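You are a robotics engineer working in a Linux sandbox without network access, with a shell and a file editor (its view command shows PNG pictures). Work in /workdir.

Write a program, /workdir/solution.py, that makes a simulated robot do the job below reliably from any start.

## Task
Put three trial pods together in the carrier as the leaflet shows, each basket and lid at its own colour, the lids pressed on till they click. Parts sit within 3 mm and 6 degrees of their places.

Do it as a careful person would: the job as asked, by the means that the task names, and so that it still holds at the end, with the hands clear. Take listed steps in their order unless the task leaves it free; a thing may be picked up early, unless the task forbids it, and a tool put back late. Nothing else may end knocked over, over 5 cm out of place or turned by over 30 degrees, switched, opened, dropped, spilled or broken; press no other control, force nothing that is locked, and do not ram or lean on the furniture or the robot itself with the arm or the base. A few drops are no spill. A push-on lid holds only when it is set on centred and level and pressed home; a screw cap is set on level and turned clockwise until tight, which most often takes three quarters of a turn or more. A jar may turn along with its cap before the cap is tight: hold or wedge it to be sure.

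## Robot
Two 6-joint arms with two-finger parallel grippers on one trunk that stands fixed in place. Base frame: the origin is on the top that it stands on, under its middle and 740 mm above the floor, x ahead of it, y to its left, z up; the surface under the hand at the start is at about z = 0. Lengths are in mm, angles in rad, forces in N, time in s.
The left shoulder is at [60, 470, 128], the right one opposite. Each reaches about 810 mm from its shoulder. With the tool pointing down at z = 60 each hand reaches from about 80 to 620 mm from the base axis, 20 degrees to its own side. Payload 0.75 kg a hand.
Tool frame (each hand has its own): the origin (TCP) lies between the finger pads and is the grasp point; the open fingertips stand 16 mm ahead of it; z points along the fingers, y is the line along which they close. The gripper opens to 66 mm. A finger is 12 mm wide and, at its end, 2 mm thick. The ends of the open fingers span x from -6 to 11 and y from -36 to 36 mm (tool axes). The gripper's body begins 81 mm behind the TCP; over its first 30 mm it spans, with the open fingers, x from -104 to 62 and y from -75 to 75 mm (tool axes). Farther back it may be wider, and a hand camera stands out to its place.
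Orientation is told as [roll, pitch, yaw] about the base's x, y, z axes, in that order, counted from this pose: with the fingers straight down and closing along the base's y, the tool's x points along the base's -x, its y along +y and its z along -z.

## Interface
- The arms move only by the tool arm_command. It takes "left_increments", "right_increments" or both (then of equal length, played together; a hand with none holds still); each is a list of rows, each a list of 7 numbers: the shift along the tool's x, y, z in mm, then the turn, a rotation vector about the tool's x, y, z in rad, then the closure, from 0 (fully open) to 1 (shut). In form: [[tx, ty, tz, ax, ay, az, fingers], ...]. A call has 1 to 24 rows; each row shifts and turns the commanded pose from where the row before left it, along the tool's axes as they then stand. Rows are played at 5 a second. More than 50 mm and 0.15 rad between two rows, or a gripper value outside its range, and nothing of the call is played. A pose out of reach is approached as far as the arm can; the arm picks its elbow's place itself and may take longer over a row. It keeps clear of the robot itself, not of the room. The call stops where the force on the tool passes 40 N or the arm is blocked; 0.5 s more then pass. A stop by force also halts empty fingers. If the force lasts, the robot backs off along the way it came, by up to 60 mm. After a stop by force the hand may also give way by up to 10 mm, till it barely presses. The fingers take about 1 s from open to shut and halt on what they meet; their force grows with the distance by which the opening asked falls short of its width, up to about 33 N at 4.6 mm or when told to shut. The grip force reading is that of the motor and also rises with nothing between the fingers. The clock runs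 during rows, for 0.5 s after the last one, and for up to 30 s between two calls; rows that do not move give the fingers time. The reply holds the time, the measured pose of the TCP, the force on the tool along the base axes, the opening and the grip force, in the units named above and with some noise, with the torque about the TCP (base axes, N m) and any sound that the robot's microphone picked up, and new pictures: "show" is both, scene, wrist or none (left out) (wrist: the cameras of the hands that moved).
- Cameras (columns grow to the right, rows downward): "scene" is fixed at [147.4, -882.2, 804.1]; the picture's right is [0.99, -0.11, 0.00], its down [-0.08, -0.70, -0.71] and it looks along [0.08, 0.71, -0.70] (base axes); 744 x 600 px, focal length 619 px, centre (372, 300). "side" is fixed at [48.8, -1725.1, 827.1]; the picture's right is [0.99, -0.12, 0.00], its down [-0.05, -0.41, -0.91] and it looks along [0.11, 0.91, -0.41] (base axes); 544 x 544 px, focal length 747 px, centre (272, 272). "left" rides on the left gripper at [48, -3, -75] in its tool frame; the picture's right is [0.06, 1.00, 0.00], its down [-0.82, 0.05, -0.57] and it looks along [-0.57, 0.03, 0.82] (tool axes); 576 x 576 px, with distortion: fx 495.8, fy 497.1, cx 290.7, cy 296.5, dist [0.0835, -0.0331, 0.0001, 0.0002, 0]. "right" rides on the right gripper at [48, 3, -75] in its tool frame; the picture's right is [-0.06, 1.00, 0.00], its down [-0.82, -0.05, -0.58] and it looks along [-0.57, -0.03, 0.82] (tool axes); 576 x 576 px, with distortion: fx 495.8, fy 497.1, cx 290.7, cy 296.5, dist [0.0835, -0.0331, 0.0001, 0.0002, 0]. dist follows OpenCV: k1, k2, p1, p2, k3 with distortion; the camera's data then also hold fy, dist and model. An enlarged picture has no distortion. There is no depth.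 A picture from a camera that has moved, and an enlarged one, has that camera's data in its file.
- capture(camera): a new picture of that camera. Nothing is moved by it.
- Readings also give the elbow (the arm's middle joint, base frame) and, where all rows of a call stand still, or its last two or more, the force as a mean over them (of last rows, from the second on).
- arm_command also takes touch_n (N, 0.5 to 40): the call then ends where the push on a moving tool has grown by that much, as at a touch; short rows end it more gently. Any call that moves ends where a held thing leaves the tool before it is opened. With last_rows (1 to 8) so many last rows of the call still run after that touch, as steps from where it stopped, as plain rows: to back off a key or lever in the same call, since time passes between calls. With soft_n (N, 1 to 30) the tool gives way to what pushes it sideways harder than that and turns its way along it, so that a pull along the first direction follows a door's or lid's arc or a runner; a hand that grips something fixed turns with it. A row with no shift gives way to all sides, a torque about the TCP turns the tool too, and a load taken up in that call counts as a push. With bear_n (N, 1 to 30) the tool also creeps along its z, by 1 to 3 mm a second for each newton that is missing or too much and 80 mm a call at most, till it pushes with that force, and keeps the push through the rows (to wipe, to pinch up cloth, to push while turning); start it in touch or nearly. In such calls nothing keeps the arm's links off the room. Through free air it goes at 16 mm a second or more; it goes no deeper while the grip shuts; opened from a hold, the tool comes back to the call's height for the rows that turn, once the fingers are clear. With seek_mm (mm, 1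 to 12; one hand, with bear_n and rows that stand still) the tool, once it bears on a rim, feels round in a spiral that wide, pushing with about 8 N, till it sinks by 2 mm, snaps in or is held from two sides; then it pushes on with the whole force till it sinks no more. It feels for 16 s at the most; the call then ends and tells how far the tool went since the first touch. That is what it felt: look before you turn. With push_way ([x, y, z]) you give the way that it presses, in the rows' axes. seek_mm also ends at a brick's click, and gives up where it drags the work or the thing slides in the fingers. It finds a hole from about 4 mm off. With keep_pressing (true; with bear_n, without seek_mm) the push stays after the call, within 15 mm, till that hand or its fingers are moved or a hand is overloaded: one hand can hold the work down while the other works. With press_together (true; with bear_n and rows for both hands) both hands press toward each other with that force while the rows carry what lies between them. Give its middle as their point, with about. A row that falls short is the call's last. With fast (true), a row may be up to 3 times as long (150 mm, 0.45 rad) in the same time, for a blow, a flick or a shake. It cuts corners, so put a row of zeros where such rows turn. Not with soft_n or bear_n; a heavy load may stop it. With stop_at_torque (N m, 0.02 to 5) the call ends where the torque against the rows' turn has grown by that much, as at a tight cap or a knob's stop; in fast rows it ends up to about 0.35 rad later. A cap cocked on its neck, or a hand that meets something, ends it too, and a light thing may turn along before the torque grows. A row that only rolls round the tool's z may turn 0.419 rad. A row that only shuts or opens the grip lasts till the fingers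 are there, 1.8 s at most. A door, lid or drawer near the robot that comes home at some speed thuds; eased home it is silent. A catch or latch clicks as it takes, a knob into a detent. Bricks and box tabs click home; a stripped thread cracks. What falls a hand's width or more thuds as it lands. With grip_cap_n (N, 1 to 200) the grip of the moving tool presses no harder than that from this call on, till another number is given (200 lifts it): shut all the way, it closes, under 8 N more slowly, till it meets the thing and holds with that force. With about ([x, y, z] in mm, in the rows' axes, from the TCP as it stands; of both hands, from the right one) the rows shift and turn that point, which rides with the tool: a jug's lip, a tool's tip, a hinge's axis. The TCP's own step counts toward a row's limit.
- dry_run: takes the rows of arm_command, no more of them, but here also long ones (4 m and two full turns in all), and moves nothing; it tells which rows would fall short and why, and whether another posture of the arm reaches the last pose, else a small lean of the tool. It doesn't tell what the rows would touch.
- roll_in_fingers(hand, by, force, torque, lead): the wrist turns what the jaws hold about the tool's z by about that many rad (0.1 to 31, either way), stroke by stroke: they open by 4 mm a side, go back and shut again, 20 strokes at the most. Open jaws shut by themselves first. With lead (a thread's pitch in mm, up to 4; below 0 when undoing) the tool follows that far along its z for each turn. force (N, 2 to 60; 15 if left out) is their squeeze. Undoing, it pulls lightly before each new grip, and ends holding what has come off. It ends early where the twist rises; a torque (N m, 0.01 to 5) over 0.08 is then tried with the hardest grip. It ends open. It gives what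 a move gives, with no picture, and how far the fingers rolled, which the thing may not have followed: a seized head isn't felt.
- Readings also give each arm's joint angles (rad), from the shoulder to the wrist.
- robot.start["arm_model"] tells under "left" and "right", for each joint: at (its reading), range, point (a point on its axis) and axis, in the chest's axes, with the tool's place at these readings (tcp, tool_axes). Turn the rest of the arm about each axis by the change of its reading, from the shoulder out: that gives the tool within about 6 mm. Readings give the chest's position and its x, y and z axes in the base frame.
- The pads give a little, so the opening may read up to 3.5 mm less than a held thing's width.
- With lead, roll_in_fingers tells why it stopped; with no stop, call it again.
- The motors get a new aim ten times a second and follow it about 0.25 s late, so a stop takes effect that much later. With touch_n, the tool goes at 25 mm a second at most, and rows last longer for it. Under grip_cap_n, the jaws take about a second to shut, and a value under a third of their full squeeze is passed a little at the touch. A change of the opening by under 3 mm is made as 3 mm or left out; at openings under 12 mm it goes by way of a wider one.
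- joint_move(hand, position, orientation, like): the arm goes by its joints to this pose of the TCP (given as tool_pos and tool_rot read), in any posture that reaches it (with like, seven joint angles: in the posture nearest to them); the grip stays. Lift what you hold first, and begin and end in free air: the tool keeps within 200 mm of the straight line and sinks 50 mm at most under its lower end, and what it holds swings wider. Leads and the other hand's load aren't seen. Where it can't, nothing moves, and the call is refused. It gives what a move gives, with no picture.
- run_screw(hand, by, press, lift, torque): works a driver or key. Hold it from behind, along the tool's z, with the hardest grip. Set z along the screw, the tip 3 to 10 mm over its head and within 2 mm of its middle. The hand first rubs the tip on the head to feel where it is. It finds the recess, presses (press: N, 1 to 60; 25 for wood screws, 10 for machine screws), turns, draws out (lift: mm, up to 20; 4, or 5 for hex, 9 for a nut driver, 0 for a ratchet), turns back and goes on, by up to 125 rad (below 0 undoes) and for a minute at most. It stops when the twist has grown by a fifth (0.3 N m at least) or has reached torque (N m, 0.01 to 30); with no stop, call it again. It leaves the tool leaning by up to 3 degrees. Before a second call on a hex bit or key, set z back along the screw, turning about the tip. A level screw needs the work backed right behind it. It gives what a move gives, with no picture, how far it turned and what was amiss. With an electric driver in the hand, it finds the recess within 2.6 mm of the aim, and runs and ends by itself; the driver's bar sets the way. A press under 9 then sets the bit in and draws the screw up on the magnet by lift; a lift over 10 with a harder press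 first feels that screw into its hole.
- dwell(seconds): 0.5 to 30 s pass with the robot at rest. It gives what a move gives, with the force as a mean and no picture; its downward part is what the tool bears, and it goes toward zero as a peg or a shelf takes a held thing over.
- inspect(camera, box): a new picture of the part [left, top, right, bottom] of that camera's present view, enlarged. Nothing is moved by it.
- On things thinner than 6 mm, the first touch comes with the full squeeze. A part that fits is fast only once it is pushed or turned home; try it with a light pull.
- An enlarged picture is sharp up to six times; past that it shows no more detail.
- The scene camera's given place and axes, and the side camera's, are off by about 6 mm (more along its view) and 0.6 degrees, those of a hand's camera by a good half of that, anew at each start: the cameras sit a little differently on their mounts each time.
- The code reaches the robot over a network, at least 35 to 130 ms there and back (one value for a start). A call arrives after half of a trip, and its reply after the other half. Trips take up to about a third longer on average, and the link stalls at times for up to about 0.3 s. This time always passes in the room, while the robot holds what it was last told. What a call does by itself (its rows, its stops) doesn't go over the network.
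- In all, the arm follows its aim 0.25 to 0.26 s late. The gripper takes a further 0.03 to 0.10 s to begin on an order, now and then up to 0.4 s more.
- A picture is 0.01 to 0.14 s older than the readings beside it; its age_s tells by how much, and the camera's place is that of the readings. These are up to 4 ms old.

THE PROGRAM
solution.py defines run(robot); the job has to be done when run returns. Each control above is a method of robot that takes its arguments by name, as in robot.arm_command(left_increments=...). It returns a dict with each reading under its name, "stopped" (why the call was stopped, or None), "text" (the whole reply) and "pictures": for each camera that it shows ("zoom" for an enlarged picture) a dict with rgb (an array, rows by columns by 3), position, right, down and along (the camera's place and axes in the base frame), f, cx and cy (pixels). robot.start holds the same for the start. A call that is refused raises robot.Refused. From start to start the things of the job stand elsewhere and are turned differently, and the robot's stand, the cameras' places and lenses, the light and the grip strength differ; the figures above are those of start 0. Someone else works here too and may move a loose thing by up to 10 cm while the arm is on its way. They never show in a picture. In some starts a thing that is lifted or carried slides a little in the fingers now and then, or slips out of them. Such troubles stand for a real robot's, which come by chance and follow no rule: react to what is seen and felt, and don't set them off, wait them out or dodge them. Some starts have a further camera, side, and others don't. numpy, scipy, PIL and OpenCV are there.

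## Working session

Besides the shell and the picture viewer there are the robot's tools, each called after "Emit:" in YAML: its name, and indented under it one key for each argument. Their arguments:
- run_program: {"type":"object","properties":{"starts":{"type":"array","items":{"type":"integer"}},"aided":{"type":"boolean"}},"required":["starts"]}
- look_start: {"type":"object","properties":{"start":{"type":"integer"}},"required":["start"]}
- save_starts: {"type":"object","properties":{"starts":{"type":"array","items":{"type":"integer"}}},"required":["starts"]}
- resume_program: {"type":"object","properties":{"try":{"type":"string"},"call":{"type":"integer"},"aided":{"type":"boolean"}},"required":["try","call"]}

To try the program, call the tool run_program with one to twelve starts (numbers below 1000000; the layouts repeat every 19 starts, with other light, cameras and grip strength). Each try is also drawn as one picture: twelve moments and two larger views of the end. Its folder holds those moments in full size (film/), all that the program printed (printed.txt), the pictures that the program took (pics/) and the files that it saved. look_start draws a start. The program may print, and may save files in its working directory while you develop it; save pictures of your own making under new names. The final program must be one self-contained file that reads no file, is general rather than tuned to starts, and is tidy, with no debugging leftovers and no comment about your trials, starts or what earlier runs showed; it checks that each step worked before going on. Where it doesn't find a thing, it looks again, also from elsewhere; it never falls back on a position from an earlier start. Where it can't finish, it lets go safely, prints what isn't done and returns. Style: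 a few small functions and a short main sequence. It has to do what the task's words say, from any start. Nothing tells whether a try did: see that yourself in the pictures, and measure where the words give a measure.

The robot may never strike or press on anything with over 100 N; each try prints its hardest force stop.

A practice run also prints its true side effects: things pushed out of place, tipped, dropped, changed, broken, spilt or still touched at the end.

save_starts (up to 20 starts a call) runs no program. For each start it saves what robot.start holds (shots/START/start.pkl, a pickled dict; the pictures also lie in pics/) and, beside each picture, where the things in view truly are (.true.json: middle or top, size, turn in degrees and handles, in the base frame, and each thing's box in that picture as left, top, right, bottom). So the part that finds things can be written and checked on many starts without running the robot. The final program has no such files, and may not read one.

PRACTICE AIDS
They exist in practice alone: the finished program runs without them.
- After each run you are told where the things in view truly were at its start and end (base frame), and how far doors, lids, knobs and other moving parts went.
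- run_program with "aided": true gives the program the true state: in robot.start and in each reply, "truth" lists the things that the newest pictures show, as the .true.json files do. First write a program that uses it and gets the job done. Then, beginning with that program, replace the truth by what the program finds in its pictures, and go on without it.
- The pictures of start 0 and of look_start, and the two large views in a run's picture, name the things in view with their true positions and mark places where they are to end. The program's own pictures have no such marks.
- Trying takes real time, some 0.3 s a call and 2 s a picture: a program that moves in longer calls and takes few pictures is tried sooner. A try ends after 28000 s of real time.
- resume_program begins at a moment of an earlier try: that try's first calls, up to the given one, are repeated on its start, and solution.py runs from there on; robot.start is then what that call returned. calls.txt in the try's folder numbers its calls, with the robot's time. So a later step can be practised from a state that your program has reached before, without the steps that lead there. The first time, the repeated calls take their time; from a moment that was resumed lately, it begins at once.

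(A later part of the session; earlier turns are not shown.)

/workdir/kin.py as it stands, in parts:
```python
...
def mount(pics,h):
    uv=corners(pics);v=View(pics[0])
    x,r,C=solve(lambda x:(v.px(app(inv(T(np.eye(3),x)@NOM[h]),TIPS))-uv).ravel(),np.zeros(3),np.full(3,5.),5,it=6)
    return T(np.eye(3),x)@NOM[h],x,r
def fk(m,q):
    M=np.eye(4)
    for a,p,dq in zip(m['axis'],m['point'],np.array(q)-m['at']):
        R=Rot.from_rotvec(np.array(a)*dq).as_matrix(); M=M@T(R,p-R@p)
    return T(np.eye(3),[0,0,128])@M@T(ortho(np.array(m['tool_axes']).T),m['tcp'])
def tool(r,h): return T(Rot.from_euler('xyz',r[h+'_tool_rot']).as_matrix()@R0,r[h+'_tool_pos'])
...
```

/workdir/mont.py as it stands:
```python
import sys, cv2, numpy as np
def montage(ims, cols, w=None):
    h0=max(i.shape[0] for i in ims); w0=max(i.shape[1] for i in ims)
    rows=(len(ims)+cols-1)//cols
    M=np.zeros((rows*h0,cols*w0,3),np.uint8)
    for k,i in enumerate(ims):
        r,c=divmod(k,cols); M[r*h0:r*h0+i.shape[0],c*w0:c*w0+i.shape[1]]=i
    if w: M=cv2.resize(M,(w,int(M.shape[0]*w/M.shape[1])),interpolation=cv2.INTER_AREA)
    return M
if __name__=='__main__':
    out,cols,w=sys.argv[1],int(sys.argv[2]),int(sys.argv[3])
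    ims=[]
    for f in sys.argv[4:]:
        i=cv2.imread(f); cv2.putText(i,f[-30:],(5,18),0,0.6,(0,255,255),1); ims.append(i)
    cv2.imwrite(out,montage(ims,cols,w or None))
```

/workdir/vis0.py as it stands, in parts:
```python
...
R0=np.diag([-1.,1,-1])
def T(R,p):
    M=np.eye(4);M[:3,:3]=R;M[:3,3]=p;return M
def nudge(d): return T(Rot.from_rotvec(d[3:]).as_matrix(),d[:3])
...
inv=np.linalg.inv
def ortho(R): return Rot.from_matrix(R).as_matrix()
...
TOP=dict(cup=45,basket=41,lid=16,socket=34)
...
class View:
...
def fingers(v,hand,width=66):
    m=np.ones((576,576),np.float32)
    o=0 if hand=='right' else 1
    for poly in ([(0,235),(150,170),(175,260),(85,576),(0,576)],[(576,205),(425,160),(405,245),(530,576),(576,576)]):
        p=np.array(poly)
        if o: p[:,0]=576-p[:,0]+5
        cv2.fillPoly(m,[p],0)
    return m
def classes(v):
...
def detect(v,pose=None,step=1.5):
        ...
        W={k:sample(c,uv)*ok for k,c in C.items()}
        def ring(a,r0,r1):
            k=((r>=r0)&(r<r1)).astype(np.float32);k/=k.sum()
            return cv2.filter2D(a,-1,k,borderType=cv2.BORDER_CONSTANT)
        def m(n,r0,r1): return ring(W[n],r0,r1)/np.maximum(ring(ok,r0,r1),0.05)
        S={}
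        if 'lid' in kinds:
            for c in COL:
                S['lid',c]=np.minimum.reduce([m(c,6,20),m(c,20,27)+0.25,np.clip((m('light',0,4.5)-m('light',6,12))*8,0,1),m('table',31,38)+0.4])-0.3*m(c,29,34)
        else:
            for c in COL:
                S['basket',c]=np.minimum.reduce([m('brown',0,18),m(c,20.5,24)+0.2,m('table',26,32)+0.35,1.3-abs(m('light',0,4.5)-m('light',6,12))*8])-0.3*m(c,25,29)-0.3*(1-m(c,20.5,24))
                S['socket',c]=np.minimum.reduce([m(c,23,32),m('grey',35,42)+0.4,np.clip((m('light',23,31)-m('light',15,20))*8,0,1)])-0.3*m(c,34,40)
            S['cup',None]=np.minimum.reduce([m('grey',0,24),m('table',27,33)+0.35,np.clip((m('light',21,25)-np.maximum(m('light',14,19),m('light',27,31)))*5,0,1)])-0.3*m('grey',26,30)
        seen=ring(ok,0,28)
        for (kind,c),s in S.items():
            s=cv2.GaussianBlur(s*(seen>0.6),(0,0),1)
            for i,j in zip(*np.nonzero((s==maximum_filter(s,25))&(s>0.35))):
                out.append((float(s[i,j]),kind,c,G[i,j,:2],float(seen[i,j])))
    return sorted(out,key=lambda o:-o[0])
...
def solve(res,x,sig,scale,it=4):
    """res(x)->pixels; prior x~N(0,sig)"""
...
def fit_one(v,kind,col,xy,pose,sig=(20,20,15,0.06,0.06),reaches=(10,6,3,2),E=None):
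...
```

```bash
cd /workdir; cat > t2.py <<'E'
from kin import *
import sys
for run in sys.argv[1:]:
    D=pickle.load(open(run+'/log.pkl','rb'));h='right'
    Mt,x,r=mount([l['r']['pictures'][h] for l in D['log'] if l['hand']==h and l['tag']=='survey'],h);print(run,x)
    c=[t['centre'] for t in D['start']['truth'] if 'blue pod' in t['name']][0]
    Mg=np.mean([(inv(tool(l['r'],h))@View(l['r']['pictures'][h]).pose) for l in D['log']],0);Mg[:3,:3]=ortho(Mg[:3,:3])
    for l in D['log']:
        if l['tag']!='lid': continue
        v=View(l['r']['pictures'][h]);v.free=fingers(v,h)
        pose=v.pose@inv(Mg)@Mt
        ds=[d for d in detect(v,pose) if d[1:3]==('lid','blue')]
        if not ds: print('none');continue
        f=fit_one(v,'lid','blue',ds[0][3],pose,reaches=(20,14,10,6,3,2,2))
        W=pose@f['M']@T(np.eye(3),[0,0,16])
        print(l['cmd'][0]-[c[0],c[1],0],Rot.from_matrix(l['cmd'][1]@R0).as_rotvec(),'read',(np.array(l['r'][h+'_tool_pos'])-l['cmd'][0]).round(1),'lid',(W[:3,3]-[c[0],c[1],16]).round(2),np.degrees(W[:2,2]),'q%.2f'%f['q'])
E
python3 t2.py runs/006_start11 runs/006_start5
```

```text
runs/006_start11 [-2.86 -1.82 -2.71]
[  0.   0. 170.] [0. 0. 0.] read [0.5 0.4 1.6] lid [205.17  -3.44  25.54] [4.5  0.66] q0.27
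[  0.   0. 150.] [0. 0. 0.] read [0.4 0.5 2.1] lid [206.32  -3.22  24.3 ] [4.99 0.71] q0.30
[  8.   0. 150.] [0. 0. 0.] read [-1.4 -1.9 -2.1] lid [202.23  -3.55  27.32] [6.24 0.82] q0.28
[  0.   0. 150.] [0. 0. 0.] read [ 1.7  0.8 -1.9] lid [203.66  -3.58  26.39] [5.86 0.32] q0.30
[ -8.   0. 150.] [0. 0. 0.] read [ 1.5  0.8 -3.3] lid [200.48  -2.27  29.22] [ 3.82 -3.39] q0.25
[  0.   0. 150.] [0. 0. 0.] read [-1.2 -2.1 -3.6] lid [203.39  -3.22  26.37] [5.96 0.3 ] q0.31
[  0.   8. 150.] [0. 0. 0.] read [-0.2 -3.3 -2. ] lid [199.03  -3.62  29.99] [ 7.14 -0.47] q0.30
[  0.   0. 150.] [0. 0. 0.] read [ 0.8  1.7 -3.7] lid [202.72  -3.52  26.99] [6.07 0.34] q0.29
[  0.  -8. 150.] [0. 0. 0.] read [ 1.3  1.3 -4. ] lid [192.12  -3.37  35.63] [ 6.38 -4.18] q0.27
[  0.   0. 150.] [0. 0. 0.] read [-0.4 -2.4 -0.9] lid [204.53  -3.53  25.84] [5.43 0.25] q0.31
[  0.   0. 120.] [0. 0. 0.] read [0.9 0.5 5.4] lid [-21.36   8.08   6.44] [ 0.15 -0.27] q0.06
[  0.   0. 150.] [0. 0. 0.] read [-0.3 -2.3 -5.4] lid [204.91  -2.32  26.16] [ 2.77 -3.08] q0.24
[  0.   0. 150.] [0.04 0.   0.  ] read [ 1.4  1.3 -1.5] lid [196.38  -4.12  32.36] [ 7.39 -1.28] q0.27
[  0.   0. 150.] [0. 0. 0.] read [ 0.4 -1.8  0.2] lid [200.8   -4.18  28.5 ] [ 6.15 -0.38] q0.30
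[  0.   0. 150.] [-0.04  0.    0.  ] read [ 0.2 -2.   0.3] lid [203.68  -2.96  25.83] [5.9  0.66] q0.28
[  0.   0. 150.] [0. 0. 0.] read [ 1.1  1.3 -2.3] lid [196.48  -3.58  32.31] [ 7.64 -0.95] q0.27
[  0.   0. 150.] [0.   0.04 0.  ] read [ 0.  -1.6 -1.1] lid [203.71  -3.61  26.12] [5.47 0.51] q0.31
[  0.   0. 150.] [0. 0. 0.] read [ 1.8  0.5 -2.6] lid [195.82  -3.76  32.5 ] [ 7.49 -1.37] q0.26
[  0.   0. 150.] [ 0.   -0.04  0.  ] read [ 1.1  1.3 -2. ] lid [199.01  -3.64  30.13] [ 6.93 -0.92] q0.29
[  0.   0. 150.] [0. 0. 0.] read [-0.9 -0.6 -1.4] lid [200.77  -3.58  28.7 ] [ 6.51 -0.02] q0.31
[  0.   0. 150.] [0.  0.  0.1] read [-0.2 -0.7 -1.1] lid [201.87  -3.36  27.73] [5.94 0.1 ] q0.27
[  0.   0. 150.] [0. 0. 0.] read [ 0.3 -0.8 -1. ] lid [203.35  -3.83  26.73] [ 5.63 -0.03] q0.30
[  0.   0. 150.] [ 0.   0.  -0.1] read [ 0.2 -0.6 -0.9] lid [203.49  -3.87  26.31] [5.6  0.23] q0.31
[  0.   0. 150.] [0. 0. 0.] read [ 0.  -0.4 -0.8] lid [205.49  -3.31  25.22] [5.32 0.51] q0.30
[  0.  50. 150.] [0. 0. 0.] read [ 0.1 -1.5 -2. ] lid [203.2   -2.75  28.52] [ 3.56 -4.23] q0.27
[  0.   0. 150.] [0. 0. 0.] read [ 1.   0.3 -2. ] lid [197.75  -3.84  31.  ] [ 7.09 -0.8 ] q0.28
[  0.   0. 110.] [0. 0. 0.] read [1.4 0.9 4.5] lid [-14.46   6.17  -3.29] [-0.57 -0.19] q0.08
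[ 0.  0. 80.] [0. 0. 0.] read [0.9 0.4 3.5] lid [133.61 -13.67  -1.4 ] [10.74  0.58] q0.16Traceback (most recent call last):
  File "/workdir/t2.py", line 15, in <module>
    W=pose@f['M']@T(np.eye(3),[0,0,16])
           ~^^^^^
TypeError: 'NoneType' object is not subscriptable
```

```bash
cd /workdir; python3 - <<'E'
from kin import *
from mont import montage
D=pickle.load(open('runs/006_start11/log.pkl','rb'));h='right'
l=D['log'][4];v=View(l['r']['pictures'][h]);v.free=fingers(v,h)
for d in detect(v): print(d)
C=classes(v);print(v.cast, v.cool[90,310],v.green[90,310],v.rgb[90,310])
cv2.imwrite('tmp/a.png',montage([v.rgb[:,:,::-1].astype(np.uint8),(np.dstack([C['blue'],C['teal'],C['brown']])*255).astype(np.uint8),(np.dstack([C['grey'],C['table'],C['grey']])*255).astype(np.uint8)],3,1200))
E
```

```text
(0.7784249186515808, 'socket', 'blue', array([ 398.5, -174. ]), 1.0)
(0.6656054854393005, 'socket', 'brown', array([385. , -94.5]), 0.7425609827041626)
(0.652271568775177, 'lid', 'blue', array([ 458.5, -163.5]), 1.0)
(0.6473087668418884, 'lid', 'brown', array([454. , -64.5]), 0.6817407011985779)
(0.5652605891227722, 'lid', 'blue', array([ 437.5, -199.5]), 1.0)
(0.5580533742904663, 'lid', 'blue', array([ 197.5, -162. ]), 0.6746626496315002)
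(0.5460034012794495, 'lid', 'brown', array([221.5, -82.5]), 0.9385864734649658)
(0.5244359374046326, 'basket', 'brown', array([409., -87.]), 0.7759972810745239)
(0.5243319272994995, 'lid', 'teal', array([ 194.5, -231. ]), 0.6832970976829529)
(0.5076490044593811, 'lid', 'blue', array([ 356.5, -186. ]), 1.0)
(0.48501089215278625, 'lid', 'blue', array([ 358., -165.]), 1.0)
(0.46859872341156006, 'lid', 'brown', array([ 353.5, -105. ]), 0.7113752961158752)
(0.4234715700149536, 'lid', 'blue', array([ 224.5, -142.5]), 1.0)
(0.4098275303840637, 'lid', 'blue', array([ 221.5, -184.5]), 1.0)
(0.38250720500946045, 'socket', 'blue', array([ 202., -162.]), 0.8163312077522278)
(0.36404064297676086, 'socket', 'teal', array([ 191.5, -229.5]), 0.6685155630111694)
0.037234783 -0.07206011 0.039865017 [29. 31. 29.]
```

View /workdir/tmp/a.png

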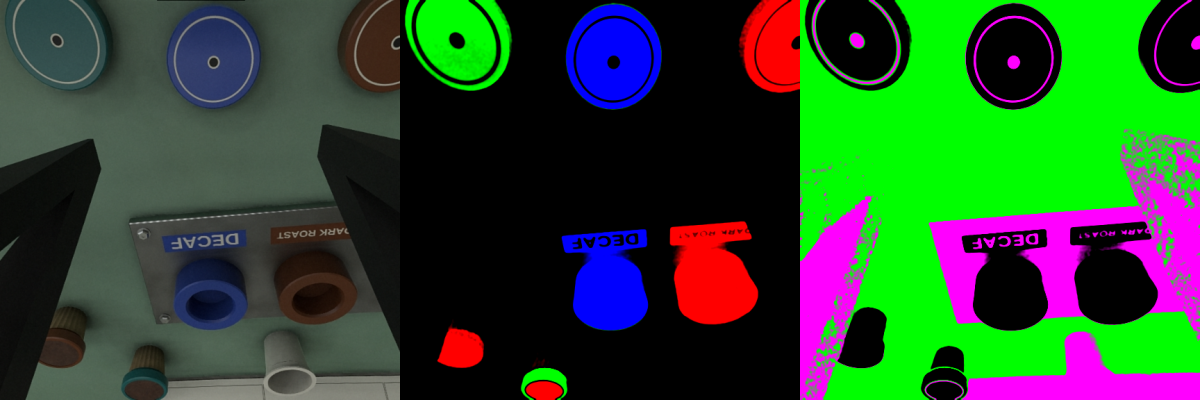

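```bash
cd /workdir; python3 - <<'E'
s=open('vis0.py').read()
s=s.replace("np.clip((m('light',0,4.5)-m('light',6,12))*8,0,1),m('table',31,38)+0.4])","1.3-m(c,0,3.2),m('table',31,38)+0.4])")
s=s.replace(",1.3-abs(m('light',0,4.5)-m('light',6,12))*8])",",m('brown',0,3.2)])")
open('vis0.py','w').write(s)
E
python3 t2.py runs/006_start11 runs/006_start5 | sed 's/  */ /g'
```

```text
runs/006_start11 [-2.86 -1.82 -2.71]
[ 0. 0. 170.] [0. 0. 0.] read [0.5 0.4 1.6] lid [6.34 6.77 0.2 ] [-2.58 -0.53] q0.94
[ 0. 0. 150.] [0. 0. 0.] read [0.4 0.5 2.1] lid [5.76 6.61 0.06] [-2.21 -0.44] q0.93
[ 8. 0. 150.] [0. 0. 0.] read [-1.4 -1.9 -2.1] lid [5.59 6.06 0.05] [-1.64 -0.52] q0.99
[ 0. 0. 150.] [0. 0. 0.] read [ 1.7 0.8 -1.9] lid [5.65 6.49 0.04] [-2.15 -0.53] q0.93
[ -8. 0. 150.] [0. 0. 0.] read [ 1.5 0.8 -3.3] lid [5.29 7.21 0.16] [-1.5 -0.53] q0.94
[ 0. 0. 150.] [0. 0. 0.] read [-1.2 -2.1 -3.6] lid [ 5.44 6.82 -0.05] [-2.06 -0.56] q0.95
[ 0. 8. 150.] [0. 0. 0.] read [-0.2 -3.3 -2. ] lid [ 5.93 6.67 -0.22] [-1.98 -0.45] q0.95
[ 0. 0. 150.] [0. 0. 0.] read [ 0.8 1.7 -3.7] lid [ 5.63 6.47 -0.12] [-2.17 -0.46] q0.93
[ 0. -8. 150.] [0. 0. 0.] read [ 1.3 1.3 -4. ] lid [5.06 6.52 0.07] [-2.32 -0.67] q0.94
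[ 0. 0. 150.] [0. 0. 0.] read [-0.4 -2.4 -0.9] lid [5.68 6.6 0.25] [-2.04 -0.59] q0.94
[ 0. 0. 120.] [0. 0. 0.] read [0.9 0.5 5.4] lid [4.9 6.09 0.14] [-1.47 -0.5 ] q0.94
[ 0. 0. 150.] [0. 0. 0.] read [-0.3 -2.3 -5.4] lid [ 5.61 6.47 -0.02] [-2.36 -0.53] q0.94
[ 0. 0. 150.] [0.04 0. 0. ] read [ 1.4 1.3 -1.5] lid [ 5.76 6.4 -0.12] [-2.31 -0.64] q0.93
[ 0. 0. 150.] [0. 0. 0.] read [ 0.4 -1.8 0.2] lid [ 5.77 6.48 -0.14] [-2.57 -0.58] q0.94
[ 0. 0. 150.] [-0.04 0. 0. ] read [ 0.2 -2. 0.3] lid [5.24 6.88 0.11] [-2.07 -0.58] q0.93
[ 0. 0. 150.] [0. 0. 0.] read [ 1.1 1.3 -2.3] lid [ 5.78 6.52 -0.02] [-2.29 -0.37] q0.93
[ 0. 0. 150.] [0. 0.04 0. ] read [ 0. -1.6 -1.1] lid [ 5.74 6.56 -0.28] [-2.72 -0.49] q0.96
[ 0. 0. 150.] [0. 0. 0.] read [ 1.8 0.5 -2.6] lid [5.48 6.69 0.02] [-2.38 -0.34] q0.93
[ 0. 0. 150.] [ 0. -0.04 0. ] read [ 1.1 1.3 -2. ] lid [5.54 6.6 0.35] [-1.82 -0.49] q0.98
[ 0. 0. 150.] [0. 0. 0.] read [-0.9 -0.6 -1.4] lid [5.57 6.71 0.21] [-2.02 -0.54] q0.94
[ 0. 0. 150.] [0. 0. 0.1] read [-0.2 -0.7 -1.1] lid [5.49 6.76 0.32] [-1.81 -0.68] q0.94
[ 0. 0. 150.] [0. 0. 0.] read [ 0.3 -0.8 -1. ] lid [5.65 6.71 0.35] [-2.07 -0.4 ] q0.94
[ 0. 0. 150.] [ 0. 0. -0.1] read [ 0.2 -0.6 -0.9] lid [5.52 6.39 0.12] [-1.9 -0.5] q0.92
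[ 0. 0. 150.] [0. 0. 0.] read [ 0. -0.4 -0.8] lid [5.78 6.67 0.15] [-2.27 -0.44] q0.93
[ 0. 50. 150.] [0. 0. 0.] read [ 0.1 -1.5 -2. ] lid [ 7.26 7.23 -0.07] [-1.14 -0.63] q0.95
[ 0. 0. 150.] [0. 0. 0.] read [ 1. 0.3 -2. ] lid [5.64 6.49 0. ] [-2.17 -0.45] q0.93
[ 0. 0. 110.] [0. 0. 0.] read [1.4 0.9 4.5] lid [4.71 6.09 0.14] [-1.28 -0.48] q0.94
[ 0. 0. 80.] [0. 0. 0.] read [0.9 0.4 3.5] lid [3.66 6.1 0.1 ] [-1.14 -0.61] q0.96
[ 0. 0. 50.] [0. 0. 0.] read [1.7 0.4 3.9] lid [ 2.83 5.71 -0.09] [-1.06 -0.65] q0.97
[ 0. 0. 35.] [0. 0. 0.] read [2.3 1.6 4.8] lid [ 2.32 5.48 -0.06] [-0.73 -0.73] q0.97
[ 0. 0. 150.] [0. 0. 0.] read [-0.7 -1.3 -7.5] lid [5.36 6.34 0.16] [-2.1 -0.54] q0.94
runs/006_start5 [-3.51 -5.29 -2.29]
[ 0. 0. 170.] [0. 0. 0.] read [-0.3 -2.2 0.3] lid [-1.13 11.76 0.79] [ 0.31 -1.94] q0.99
[ 0. 0. 150.] [0. 0. 0.] read [ 0.4 -0.7 4.4] lid [-1.03 11.13 0.89] [ 0.6 -2.13] q0.98
[ 8. 0. 150.] [0. 0. 0.] read [-2.5 -1.6 0.9] lid [-0.81 11.22 0.97] [ 0.48 -1.93] q1.00
[ 0. 0. 150.] [0. 0. 0.] read [ 0.2 1.2 -0.4] lid [-1.15 10.92 0.67] [ 0.38 -2.15] q0.99
[ -8. 0. 150.] [0. 0. 0.] read [ 0.5 1.5 -7.2] lid [-1.48 10.09 0.58] [ 0.42 -2.03] q0.96
[ 0. 0. 150.] [0. 0. 0.] read [-1.2 -0.4 -4.4] lid [-0.91 10.65 0.58] [-0.03 -2.05] q0.99
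[ 0. 8. 150.] [0. 0. 0.] read [ 0.8 -2.6 0.4] lid [-1.73 10.87 0.57] [ 0.43 -2.03] q1.00
[ 0. 0. 150.] [0. 0. 0.] read [-0.3 1.6 -7.1] lid [-1.08 10.6 0.47] [ 0.17 -2.2 ] q0.99
[ 0. -8. 150.] [0. 0. 0.] read [ 0.3 2.4 -7.7] lid [-0.64 10.25 1.04] [ 0.27 -2.26] q0.98
[ 0. 0. 150.] [0. 0. 0.] read [ 0.1 -2.1 -1. ] lid [-0.97 10.77 0.72] [ 0.41 -2.16] q0.99
[ 0. 0. 120.] [0. 0. 0.] read [1.9 1.2 4.9] lid [-1.15 10.1 0.99] [ 0.54 -2.23] q0.97
[ 0. 0. 150.] [0. 0. 0.] read [ 0.6 -1.1 -7.4] lid [-0.77 10.4 0.69] [ 0.25 -2.19] q0.99
[ 0. 0. 150.] [0.04 0. 0. ] read [ 0.7 1.8 -8.9] lid [-1.01 10.41 0.99] [ 0.31 -1.91] q0.98
[ 0. 0. 150.] [0. 0. 0.] read [ 0.5 -1.2 -1.6] lid [-1. 10.89 0.67] [ 0.47 -2. ] q0.98
[ 0. 0. 150.] [-0.04 0. 0. ] read [ 0. -1.2 0.2] lid [-0.79 10.94 0.46] [ 0.34 -2.19] q0.99
[ 0. 0. 150.] [0. 0. 0.] read [ 1. 1.8 -6.6] lid [-0.93 10.77 0.66] [ 0.3 -2.11] q0.99
[ 0. 0. 150.] [0. 0.04 0. ] read [-0.5 -0.5 -4.6] lid [-0.78 10.41 0.31] [-0.41 -1.68] q0.94
[ 0. 0. 150.] [0. 0. 0.] read [ 1.9 1.4 -6.4] lid [-1.13 10.89 0.67] [ 0.44 -2.15] q0.99
[ 0. 0. 150.] [ 0. -0.04 0. ] read [ 1.4 1.9 -8.4] lid [-1.2 10.81 0.81] [ 0.44 -2.02] q1.00
[ 0. 0. 150.] [0. 0. 0.] read [ 0.2 -0.8 -5.6] lid [-0.99 10.51 0.8 ] [ 0.32 -2.11] q0.99
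[ 0. 0. 150.] [0. 0. 0.1] read [-0.1 -0.9 -4.7] lid [-0.85 11.2 0.63] [ 0.03 -1.98] q0.98
[ 0. 0. 150.] [0. 0. 0.] read [ 0.4 -0.4 -4.1] lid [-0.84 10.85 0.77] [ 0.33 -2.13] q0.99
[ 0. 0. 150.] [ 0. 0. -0.1] read [ 0.4 -0.5 -3.7] lid [-1.04 10.52 0.52] [ 0.39 -2.02] q1.00
[ 0. 0. 150.] [0. 0. 0.] read [ 0.6 -0.4 -3.3] lid [-1.01 10.69 0.5 ] [ 0.32 -2.15] q0.99
[ 0. 50. 150.] [0. 0. 0.] read [ 0. -0.7 0.3] lid [-4.16 11.46 -1.18] [ 0.95 -2.09] q0.97
[ 0. 0. 150.] [0. 0. 0.] read [ 2.4 2.7 -8.4] lid [-1.02 10.55 0.58] [ 0.41 -2.04] q0.99
[ 0. 0. 110.] [0. 0. 0.] read [ 1.6 1.5 -0.4] lid [-0.78 8.92 0.65] [ 0.27 -2.01] q0.97
[ 0. 0. 80.] [0. 0. 0.] read [1.6 1.3 5.2] lid [-0.67 8.14 0.53] [ 0.48 -2.28] q0.97
[ 0. 0. 50.] [0. 0. 0.] read [2.6 1.7 5. ] lid [-0.2 6.71 0.88] [ 0.59 -2.39] q0.97
[ 0. 0. 35.] [0. 0. 0.] read [2.2 1.4 4.7] lid [-0.47 5.92 0.71] [ 0.18 -2.34] q0.98
[ 0. 0. 150.] [0. 0. 0.] read [ 1. -0.9 -12.4] lid [-0.8 10.22 0.65] [ 0.2 -1.92] q0.98
```

```bash
cd /workdir; cat > t3.py <<'E'
from kin import *
import sys
J=[0,1,3,4,5,6]
recs={}
for run in ['runs/004_start1','runs/004_start7','runs/004_start13','runs/005_start0','runs/005_start4','runs/006_start11','runs/006_start5']:
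    D=pickle.load(open(run+'/log.pkl','rb'));tr=D['start']['truth']
    for h in ('left','right'):
        L=[l for l in D['log'] if l['hand']==h and l['tag']!='shut']
        if not L: continue
        Mt,x,r=mount([l['r']['pictures'][h] for l in L if l['tag']=='survey'],h)
        Mg=np.mean([(inv(tool(l['r'],h))@View(l['r']['pictures'][h]).pose) for l in L],0);Mg[:3,:3]=ortho(Mg[:3,:3])
        obs=[]
        for i,l in enumerate(L):
            if l['tag']=='lid' and 6<i<26: continue
            v=View(l['r']['pictures'][h]);v.free=fingers(v,h)
            pose=v.pose@inv(Mg)@Mt
            for s,kind,c,xy,seen in detect(v,pose):
                if s<0.55 or seen<0.85: continue
                f=fit_one(v,kind,c,xy,pose,reaches=(14,10,6,3,2),sig=(20,20,5,0.04,0.04))
                if f is None or f['q']<(0.6 if kind=='socket' else 0.8): continue
                if kind=='socket': pos=None
                else:
                    near=min(tr,key=lambda t:np.hypot(*(xy-t['centre'][:2])))
                    if kind not in near['name'] or (c or '') not in near['name']: continue
                    pos=near['centre'][:2]
                obs.append(dict(i=i,kind=kind,c=c,pos=pos,M=f['M'],q=np.array(l['r'][h+'_joint angles']),read=v.pose@inv(Mg),tool=tool(l['r'],h)))
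        recs[run,h]=dict(obs=obs,Mt=Mt,Mg=Mg,m=D['start']['arm_model'][h])
pickle.dump(recs,open('tmp/recs.pkl','wb'))
E
time python3 t3.py
cat > t4.py <<'E'
from kin import *
J=[0,1,3,4,5,6]
recs=pickle.load(open('tmp/recs.pkl','rb'))
for mode in ('wrist','joints','joints+tcp','joints+tcp+sag'):
  print(mode)
  for key,R in recs.items():
    obs=[o for o in R['obs'] if o['pos'] is not None]
    if len(obs)<8: continue
    m=R['m']
    for o in obs: o['fk']=inv(fk(m,o['q']))
    def res(x,raw=False):
        out=[];rw=[]
        for o in obs:
            q=o['q'].copy();q[J]+=x[:6]
            reach=np.hypot(*(o['read'][:2,3]-m['point'][0][:2]))/500
            q[1]+=x[15]*reach;q[3]+=x[16]*reach
            cam=T(np.eye(3),x[12:15])@o['read']@o['fk']@fk(m,q)@nudge(x[6:12])@R['Mt']
            W=cam@o['M']@T(np.eye(3),[0,0,TOP[o['kind']]])
            e=W[:3,3]-[*o['pos'],TOP[o['kind']]]
            ray=W[:3,3]-cam[:3,3];d=np.linalg.norm(ray);ray/=d
            al=e@ray;pe=e-al*ray
            out+= [*pe/0.4,al/(d*0.006),*np.degrees(W[:2,2])/1.0];rw.append([*pe,al,*np.degrees(W[:2,2])])
        return np.array(rw if raw else out)
    sig=np.r_[[0.05]*6,[1e-3]*3,[0.006]*3,[1e-3]*3,[1e-6]*2]
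    if mode=='wrist': sig[:3]=1e-6;sig[6:9]=10
    if 'tcp' in mode: sig[6:9]=10
    if 'sag' in mode: sig[15:]=0.02;sig[12:15]=5
    x,r,C=solve(res,np.zeros(17),sig,3,it=8)
    print('  ',key[0][9:],key[1],len(obs),'dq',np.degrees(x[:6]).round(1),'tcp',x[6:9].round(1),np.degrees(x[9:12]).round(1),x[12:15].round(1),np.degrees(x[15:]).round(1),'rms',np.sqrt((res(x,True)**2).mean(0)))
E
python3 t4.py | sed 's/  */ /g'
```

```text
wrist
 start1 left 11 dq [ 0. 0. -0. 0.2 -0.6 -2.9] tcp [ 5.8 0.4 -0.1] [ 0.4 -0. 0. ] [-0. -0. 0.] [0. 0.] rms [0.35 0.3 0.21 0.44 0.14 0.33]
 start1 right 12 dq [ 0. -0. -0. -0.8 0.8 2.1] tcp [ 1.5 2. -0.7] [0.3 0.3 0. ] [-0. 0. 0.] [-0. -0.] rms [0.5 0.41 0.17 0.82 0.31 0.71]
 start7 right 21 dq [-0. -0. -0. 0.1 -3. 2.5] tcp [13.3 -0.8 -0.2] [-0.2 0.5 0. ] [-0. -0. 0.] [-0. -0.] rms [0.27 0.26 0.15 0.7 0.36 0.36]
 start13 left 13 dq [-0. -0. 0. 1.5 -0.5 3.4] tcp [3.4 3.4 0.3] [ 0.5 0.6 -0. ] [-0. 0. -0.] [-0. 0.] rms [0.38 0.41 0.16 0.63 0.26 0.49]
 start13 right 19 dq [-0. -0. -0. 2.4 -1.3 2.8] tcp [ 6.2 -3.4 -1.4] [-0.4 0.7 0. ] [ 0. 0. -0.] [-0. -0.] rms [1.82 0.91 0.69 1.14 0.71 0.49]
 start4 right 9 dq [-0. -0. -0. -0.2 -0.4 -2.4] tcp [ 6.4 1.8 -0.6] [-0.1 0.2 -0. ] [-0. 0. 0.] [0. 0.] rms [0.34 0.43 0.1 0.97 0.19 0.45]
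 start11 right 24 dq [-0. -0. -0. 1.3 1.4 2.5] tcp [-3.3 -2.5 -0.3] [-0.2 -0.5 0. ] [ 0. -0. -0.] [-0. -0.] rms [0.27 0.17 0.12 0.81 0.53 0.63]
 start5 right 18 dq [ 0. 0. -0. -1.2 1.6 -3. ] tcp [0.7 2. 0.1] [ 0.6 -0.6 -0. ] [ 0. 0. -0.] [0. 0.] rms [0.34 0.4 0.12 0.8 0.47 0.53]
joints
 start1 left 11 dq [ 0.2 -0.1 0.2 0.7 0.2 -3.5] tcp [ 0. 0. -0.] [ 0.5 -0.4 0.1] [-0. 0. 0.] [0. 0.] rms [0.52 0.88 0.4 1.21 0.55 0.1 ]
 start1 right 12 dq [ 0.7 0.1 -0.2 -1.4 1. 2.9] tcp [0. 0. 0.] [-0.4 0.7 0. ] [-0. 0. -0.] [-0. -0.] rms [0.2 0.47 0.11 0.77 0.43 0.45]
 start7 right 21 dq [ 2.1 -1.8 2.3 -1. -3.8 4.3] tcp [ 0. -0. -0.] [-0.8 1.8 0.1] [-0. 0. 0.] [ 0. -0.] rms [1.06 3.29 0.44 4.07 0.57 0.79]
 start13 left 13 dq [ 0.1 -1.2 1.5 1.6 -1.5 3.4] tcp [ 0. 0. -0.] [-0.3 1. -0. ] [-0. 0. 0.] [0. 0.] rms [0.3 1.01 0.14 1.29 0.38 0.41]
 start13 right 19 dq [-0.1 -1.5 1.6 3.2 -2.1 2.8] tcp [ 0. -0. -0.] [0.2 0.8 0. ] [-0. 0. 0.] [0. 0.] rms [0.85 3.26 0.44 2.72 0.47 0.42]
 start4 right 9 dq [ 0.3 0. -0.6 -0.3 0.3 -2.2] tcp [0. 0. 0.] [-0.7 1.3 -0. ] [-0. 0. -0.] [0. 0.] rms [0.37 0.57 0.16 1.77 1.02 0.5 ]
 start11 right 24 dq [-0.8 -0.3 0.4 1.5 1.1 1.8] tcp [-0. -0. -0.] [ 0.4 -0.6 0. ] [ 0. -0. -0.] [ 0. -0.] rms [0.17 0.31 0.06 0.45 0.53 0.65]
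 start5 right 18 dq [ 0.3 0.6 -0.9 -1.5 2.4 -2.8] tcp [-0. 0. 0.] [-0.1 -0.4 -0. ] [ 0. 0. -0.] [-0. -0.] rms [0.31 0.42 0.08 0.37 0.36 0.4 ]
joints+tcp
 start1 left 11 dq [-0.1 0.5 -0.3 0.3 -0.4 -3. ] tcp [ 6.2 1. -1.5] [ 0.4 -0.2 0. ] [-0. 0. 0.] [0. 0.] rms [0.19 0.21 0.11 0.41 0.18 0.21]
 start1 right 12 dq [ 0.5 -0.1 -0.3 -1.3 1.1 2.7] tcp [0.8 0.7 0.9] [-0.2 0.5 0. ] [-0. -0. 0.] [-0. -0.] rms [0.19 0.33 0.1 0.74 0.35 0.49]
 start7 right 21 dq [-0.1 -0.1 -0.2 0.2 -2.8 2.4] tcp [14.1 -1. 1. ] [-0.2 0.4 0. ] [-0. -0. 0.] [ 0. -0.] rms [0.28 0.19 0.13 0.64 0.37 0.33]
 start13 left 13 dq [-0.7 0.1 0.1 2.1 -0.7 2.9] tcp [ 5.3 1.9 -0.7] [ 0. 0.1 -0. ] [-0. 0. 0.] [-0. -0.] rms [0.08 0.09 0.03 0.56 0.27 0.32]
 start13 right 19 dq [-1.1 -0.6 0.2 3.3 -1.6 1.9] tcp [ 8. -2.8 1.1] [0.3 0.4 0. ] [0. 0. 0.] [-0. -0.] rms [0.16 0.29 0.08 0.96 0.49 0.42]
 start4 right 9 dq [ 0.1 -0.1 -0.7 -0.2 0.2 -2.2] tcp [4.6 2.1 3.7] [-0.1 0.4 -0. ] [-0. 0. 0.] [0. 0.] rms [0.17 0.32 0.1 0.85 0.18 0.41]
 start11 right 24 dq [-0.4 -0.4 0.3 1.4 1.1 2.2] tcp [-2. -1.1 0.2] [ 0.2 -0.5 0. ] [ 0. -0. -0.] [-0. -0.] rms [0.17 0.18 0.06 0.58 0.53 0.63]
 start5 right 18 dq [ 0.5 0.5 -0.8 -1.5 2.5 -2.6] tcp [-1.8 -0.1 0.5] [-0.2 -0.4 -0. ] [0. 0. 0.] [ 0. -0.] rms [0.35 0.22 0.08 0.43 0.38 0.44]
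joints+tcp+sag
 start1 left 11 dq [-0.1 0.4 -0.3 0.3 -0.5 -3. ] tcp [ 4.4 0.6 -0.7] [ 0.4 -0.2 0. ] [-1.6 0.4 0.8] [-0. 0.1] rms [0.19 0.21 0.12 0.38 0.18 0.21]
 start1 right 12 dq [ 0.5 -0.1 -0.1 -1.3 1.2 2.7] tcp [-1.3 0.6 1.6] [-0.3 0.5 0. ] [-2.2 0.1 0.8] [ 0.2 -0.3] rms [0.23 0.21 0.1 0.71 0.36 0.47]
 start7 right 21 dq [-0.1 -0.2 -0.1 0.2 -2.8 2.4] tcp [11.3 -0.1 1.4] [-0.2 0.4 0. ] [-2.7 -0.8 0. ] [ 0.1 -0.1] rms [0.28 0.18 0.12 0.64 0.38 0.33]
 start13 left 13 dq [-0.7 0.2 0.1 2.1 -0.7 2.9] tcp [ 3.5 0.6 -0.6] [ 0.1 0.1 -0. ] [-1.9 1.2 0.3] [-0.1 -0. ] rms [0.09 0.08 0.03 0.54 0.27 0.3 ]
 start13 right 19 dq [-1.1 -0.3 0.1 3.3 -1.6 1.9] tcp [ 9.8 -3.4 0.9] [0.3 0.4 0. ] [1.8 0.4 0.5] [-0.2 0. ] rms [0.16 0.28 0.07 0.98 0.47 0.43]
 start4 right 9 dq [ 0.1 -0. -0.7 -0.2 0.2 -2.3] tcp [3.7 1.2 3.1] [-0.1 0.3 -0. ] [-1.1 0.8 -0.1] [-0.1 0.1] rms [0.17 0.32 0.11 0.87 0.18 0.41]
 start11 right 24 dq [-0.3 -0.6 0.6 1.4 1.3 2.2] tcp [ 2. -1.3 -1.5] [ 0. -0.3 0. ] [ 4.6 0.3 -2.6] [ 0.1 -0.4] rms [0.13 0.12 0.03 0.36 0.48 0.6 ]
 start5 right 18 dq [ 0.6 -0.3 -0.2 -1.5 2.3 -2.7] tcp [ 2.5 -0. 0.5] [-0.1 -0.2 -0. ] [ 5.2 0. -1.1] [ 0.5 -0.4] rms [0.29 0.18 0.05 0.33 0.36 0.36]
real	1m30.207s
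user	1m28.798s
sys	0m2.243s
```

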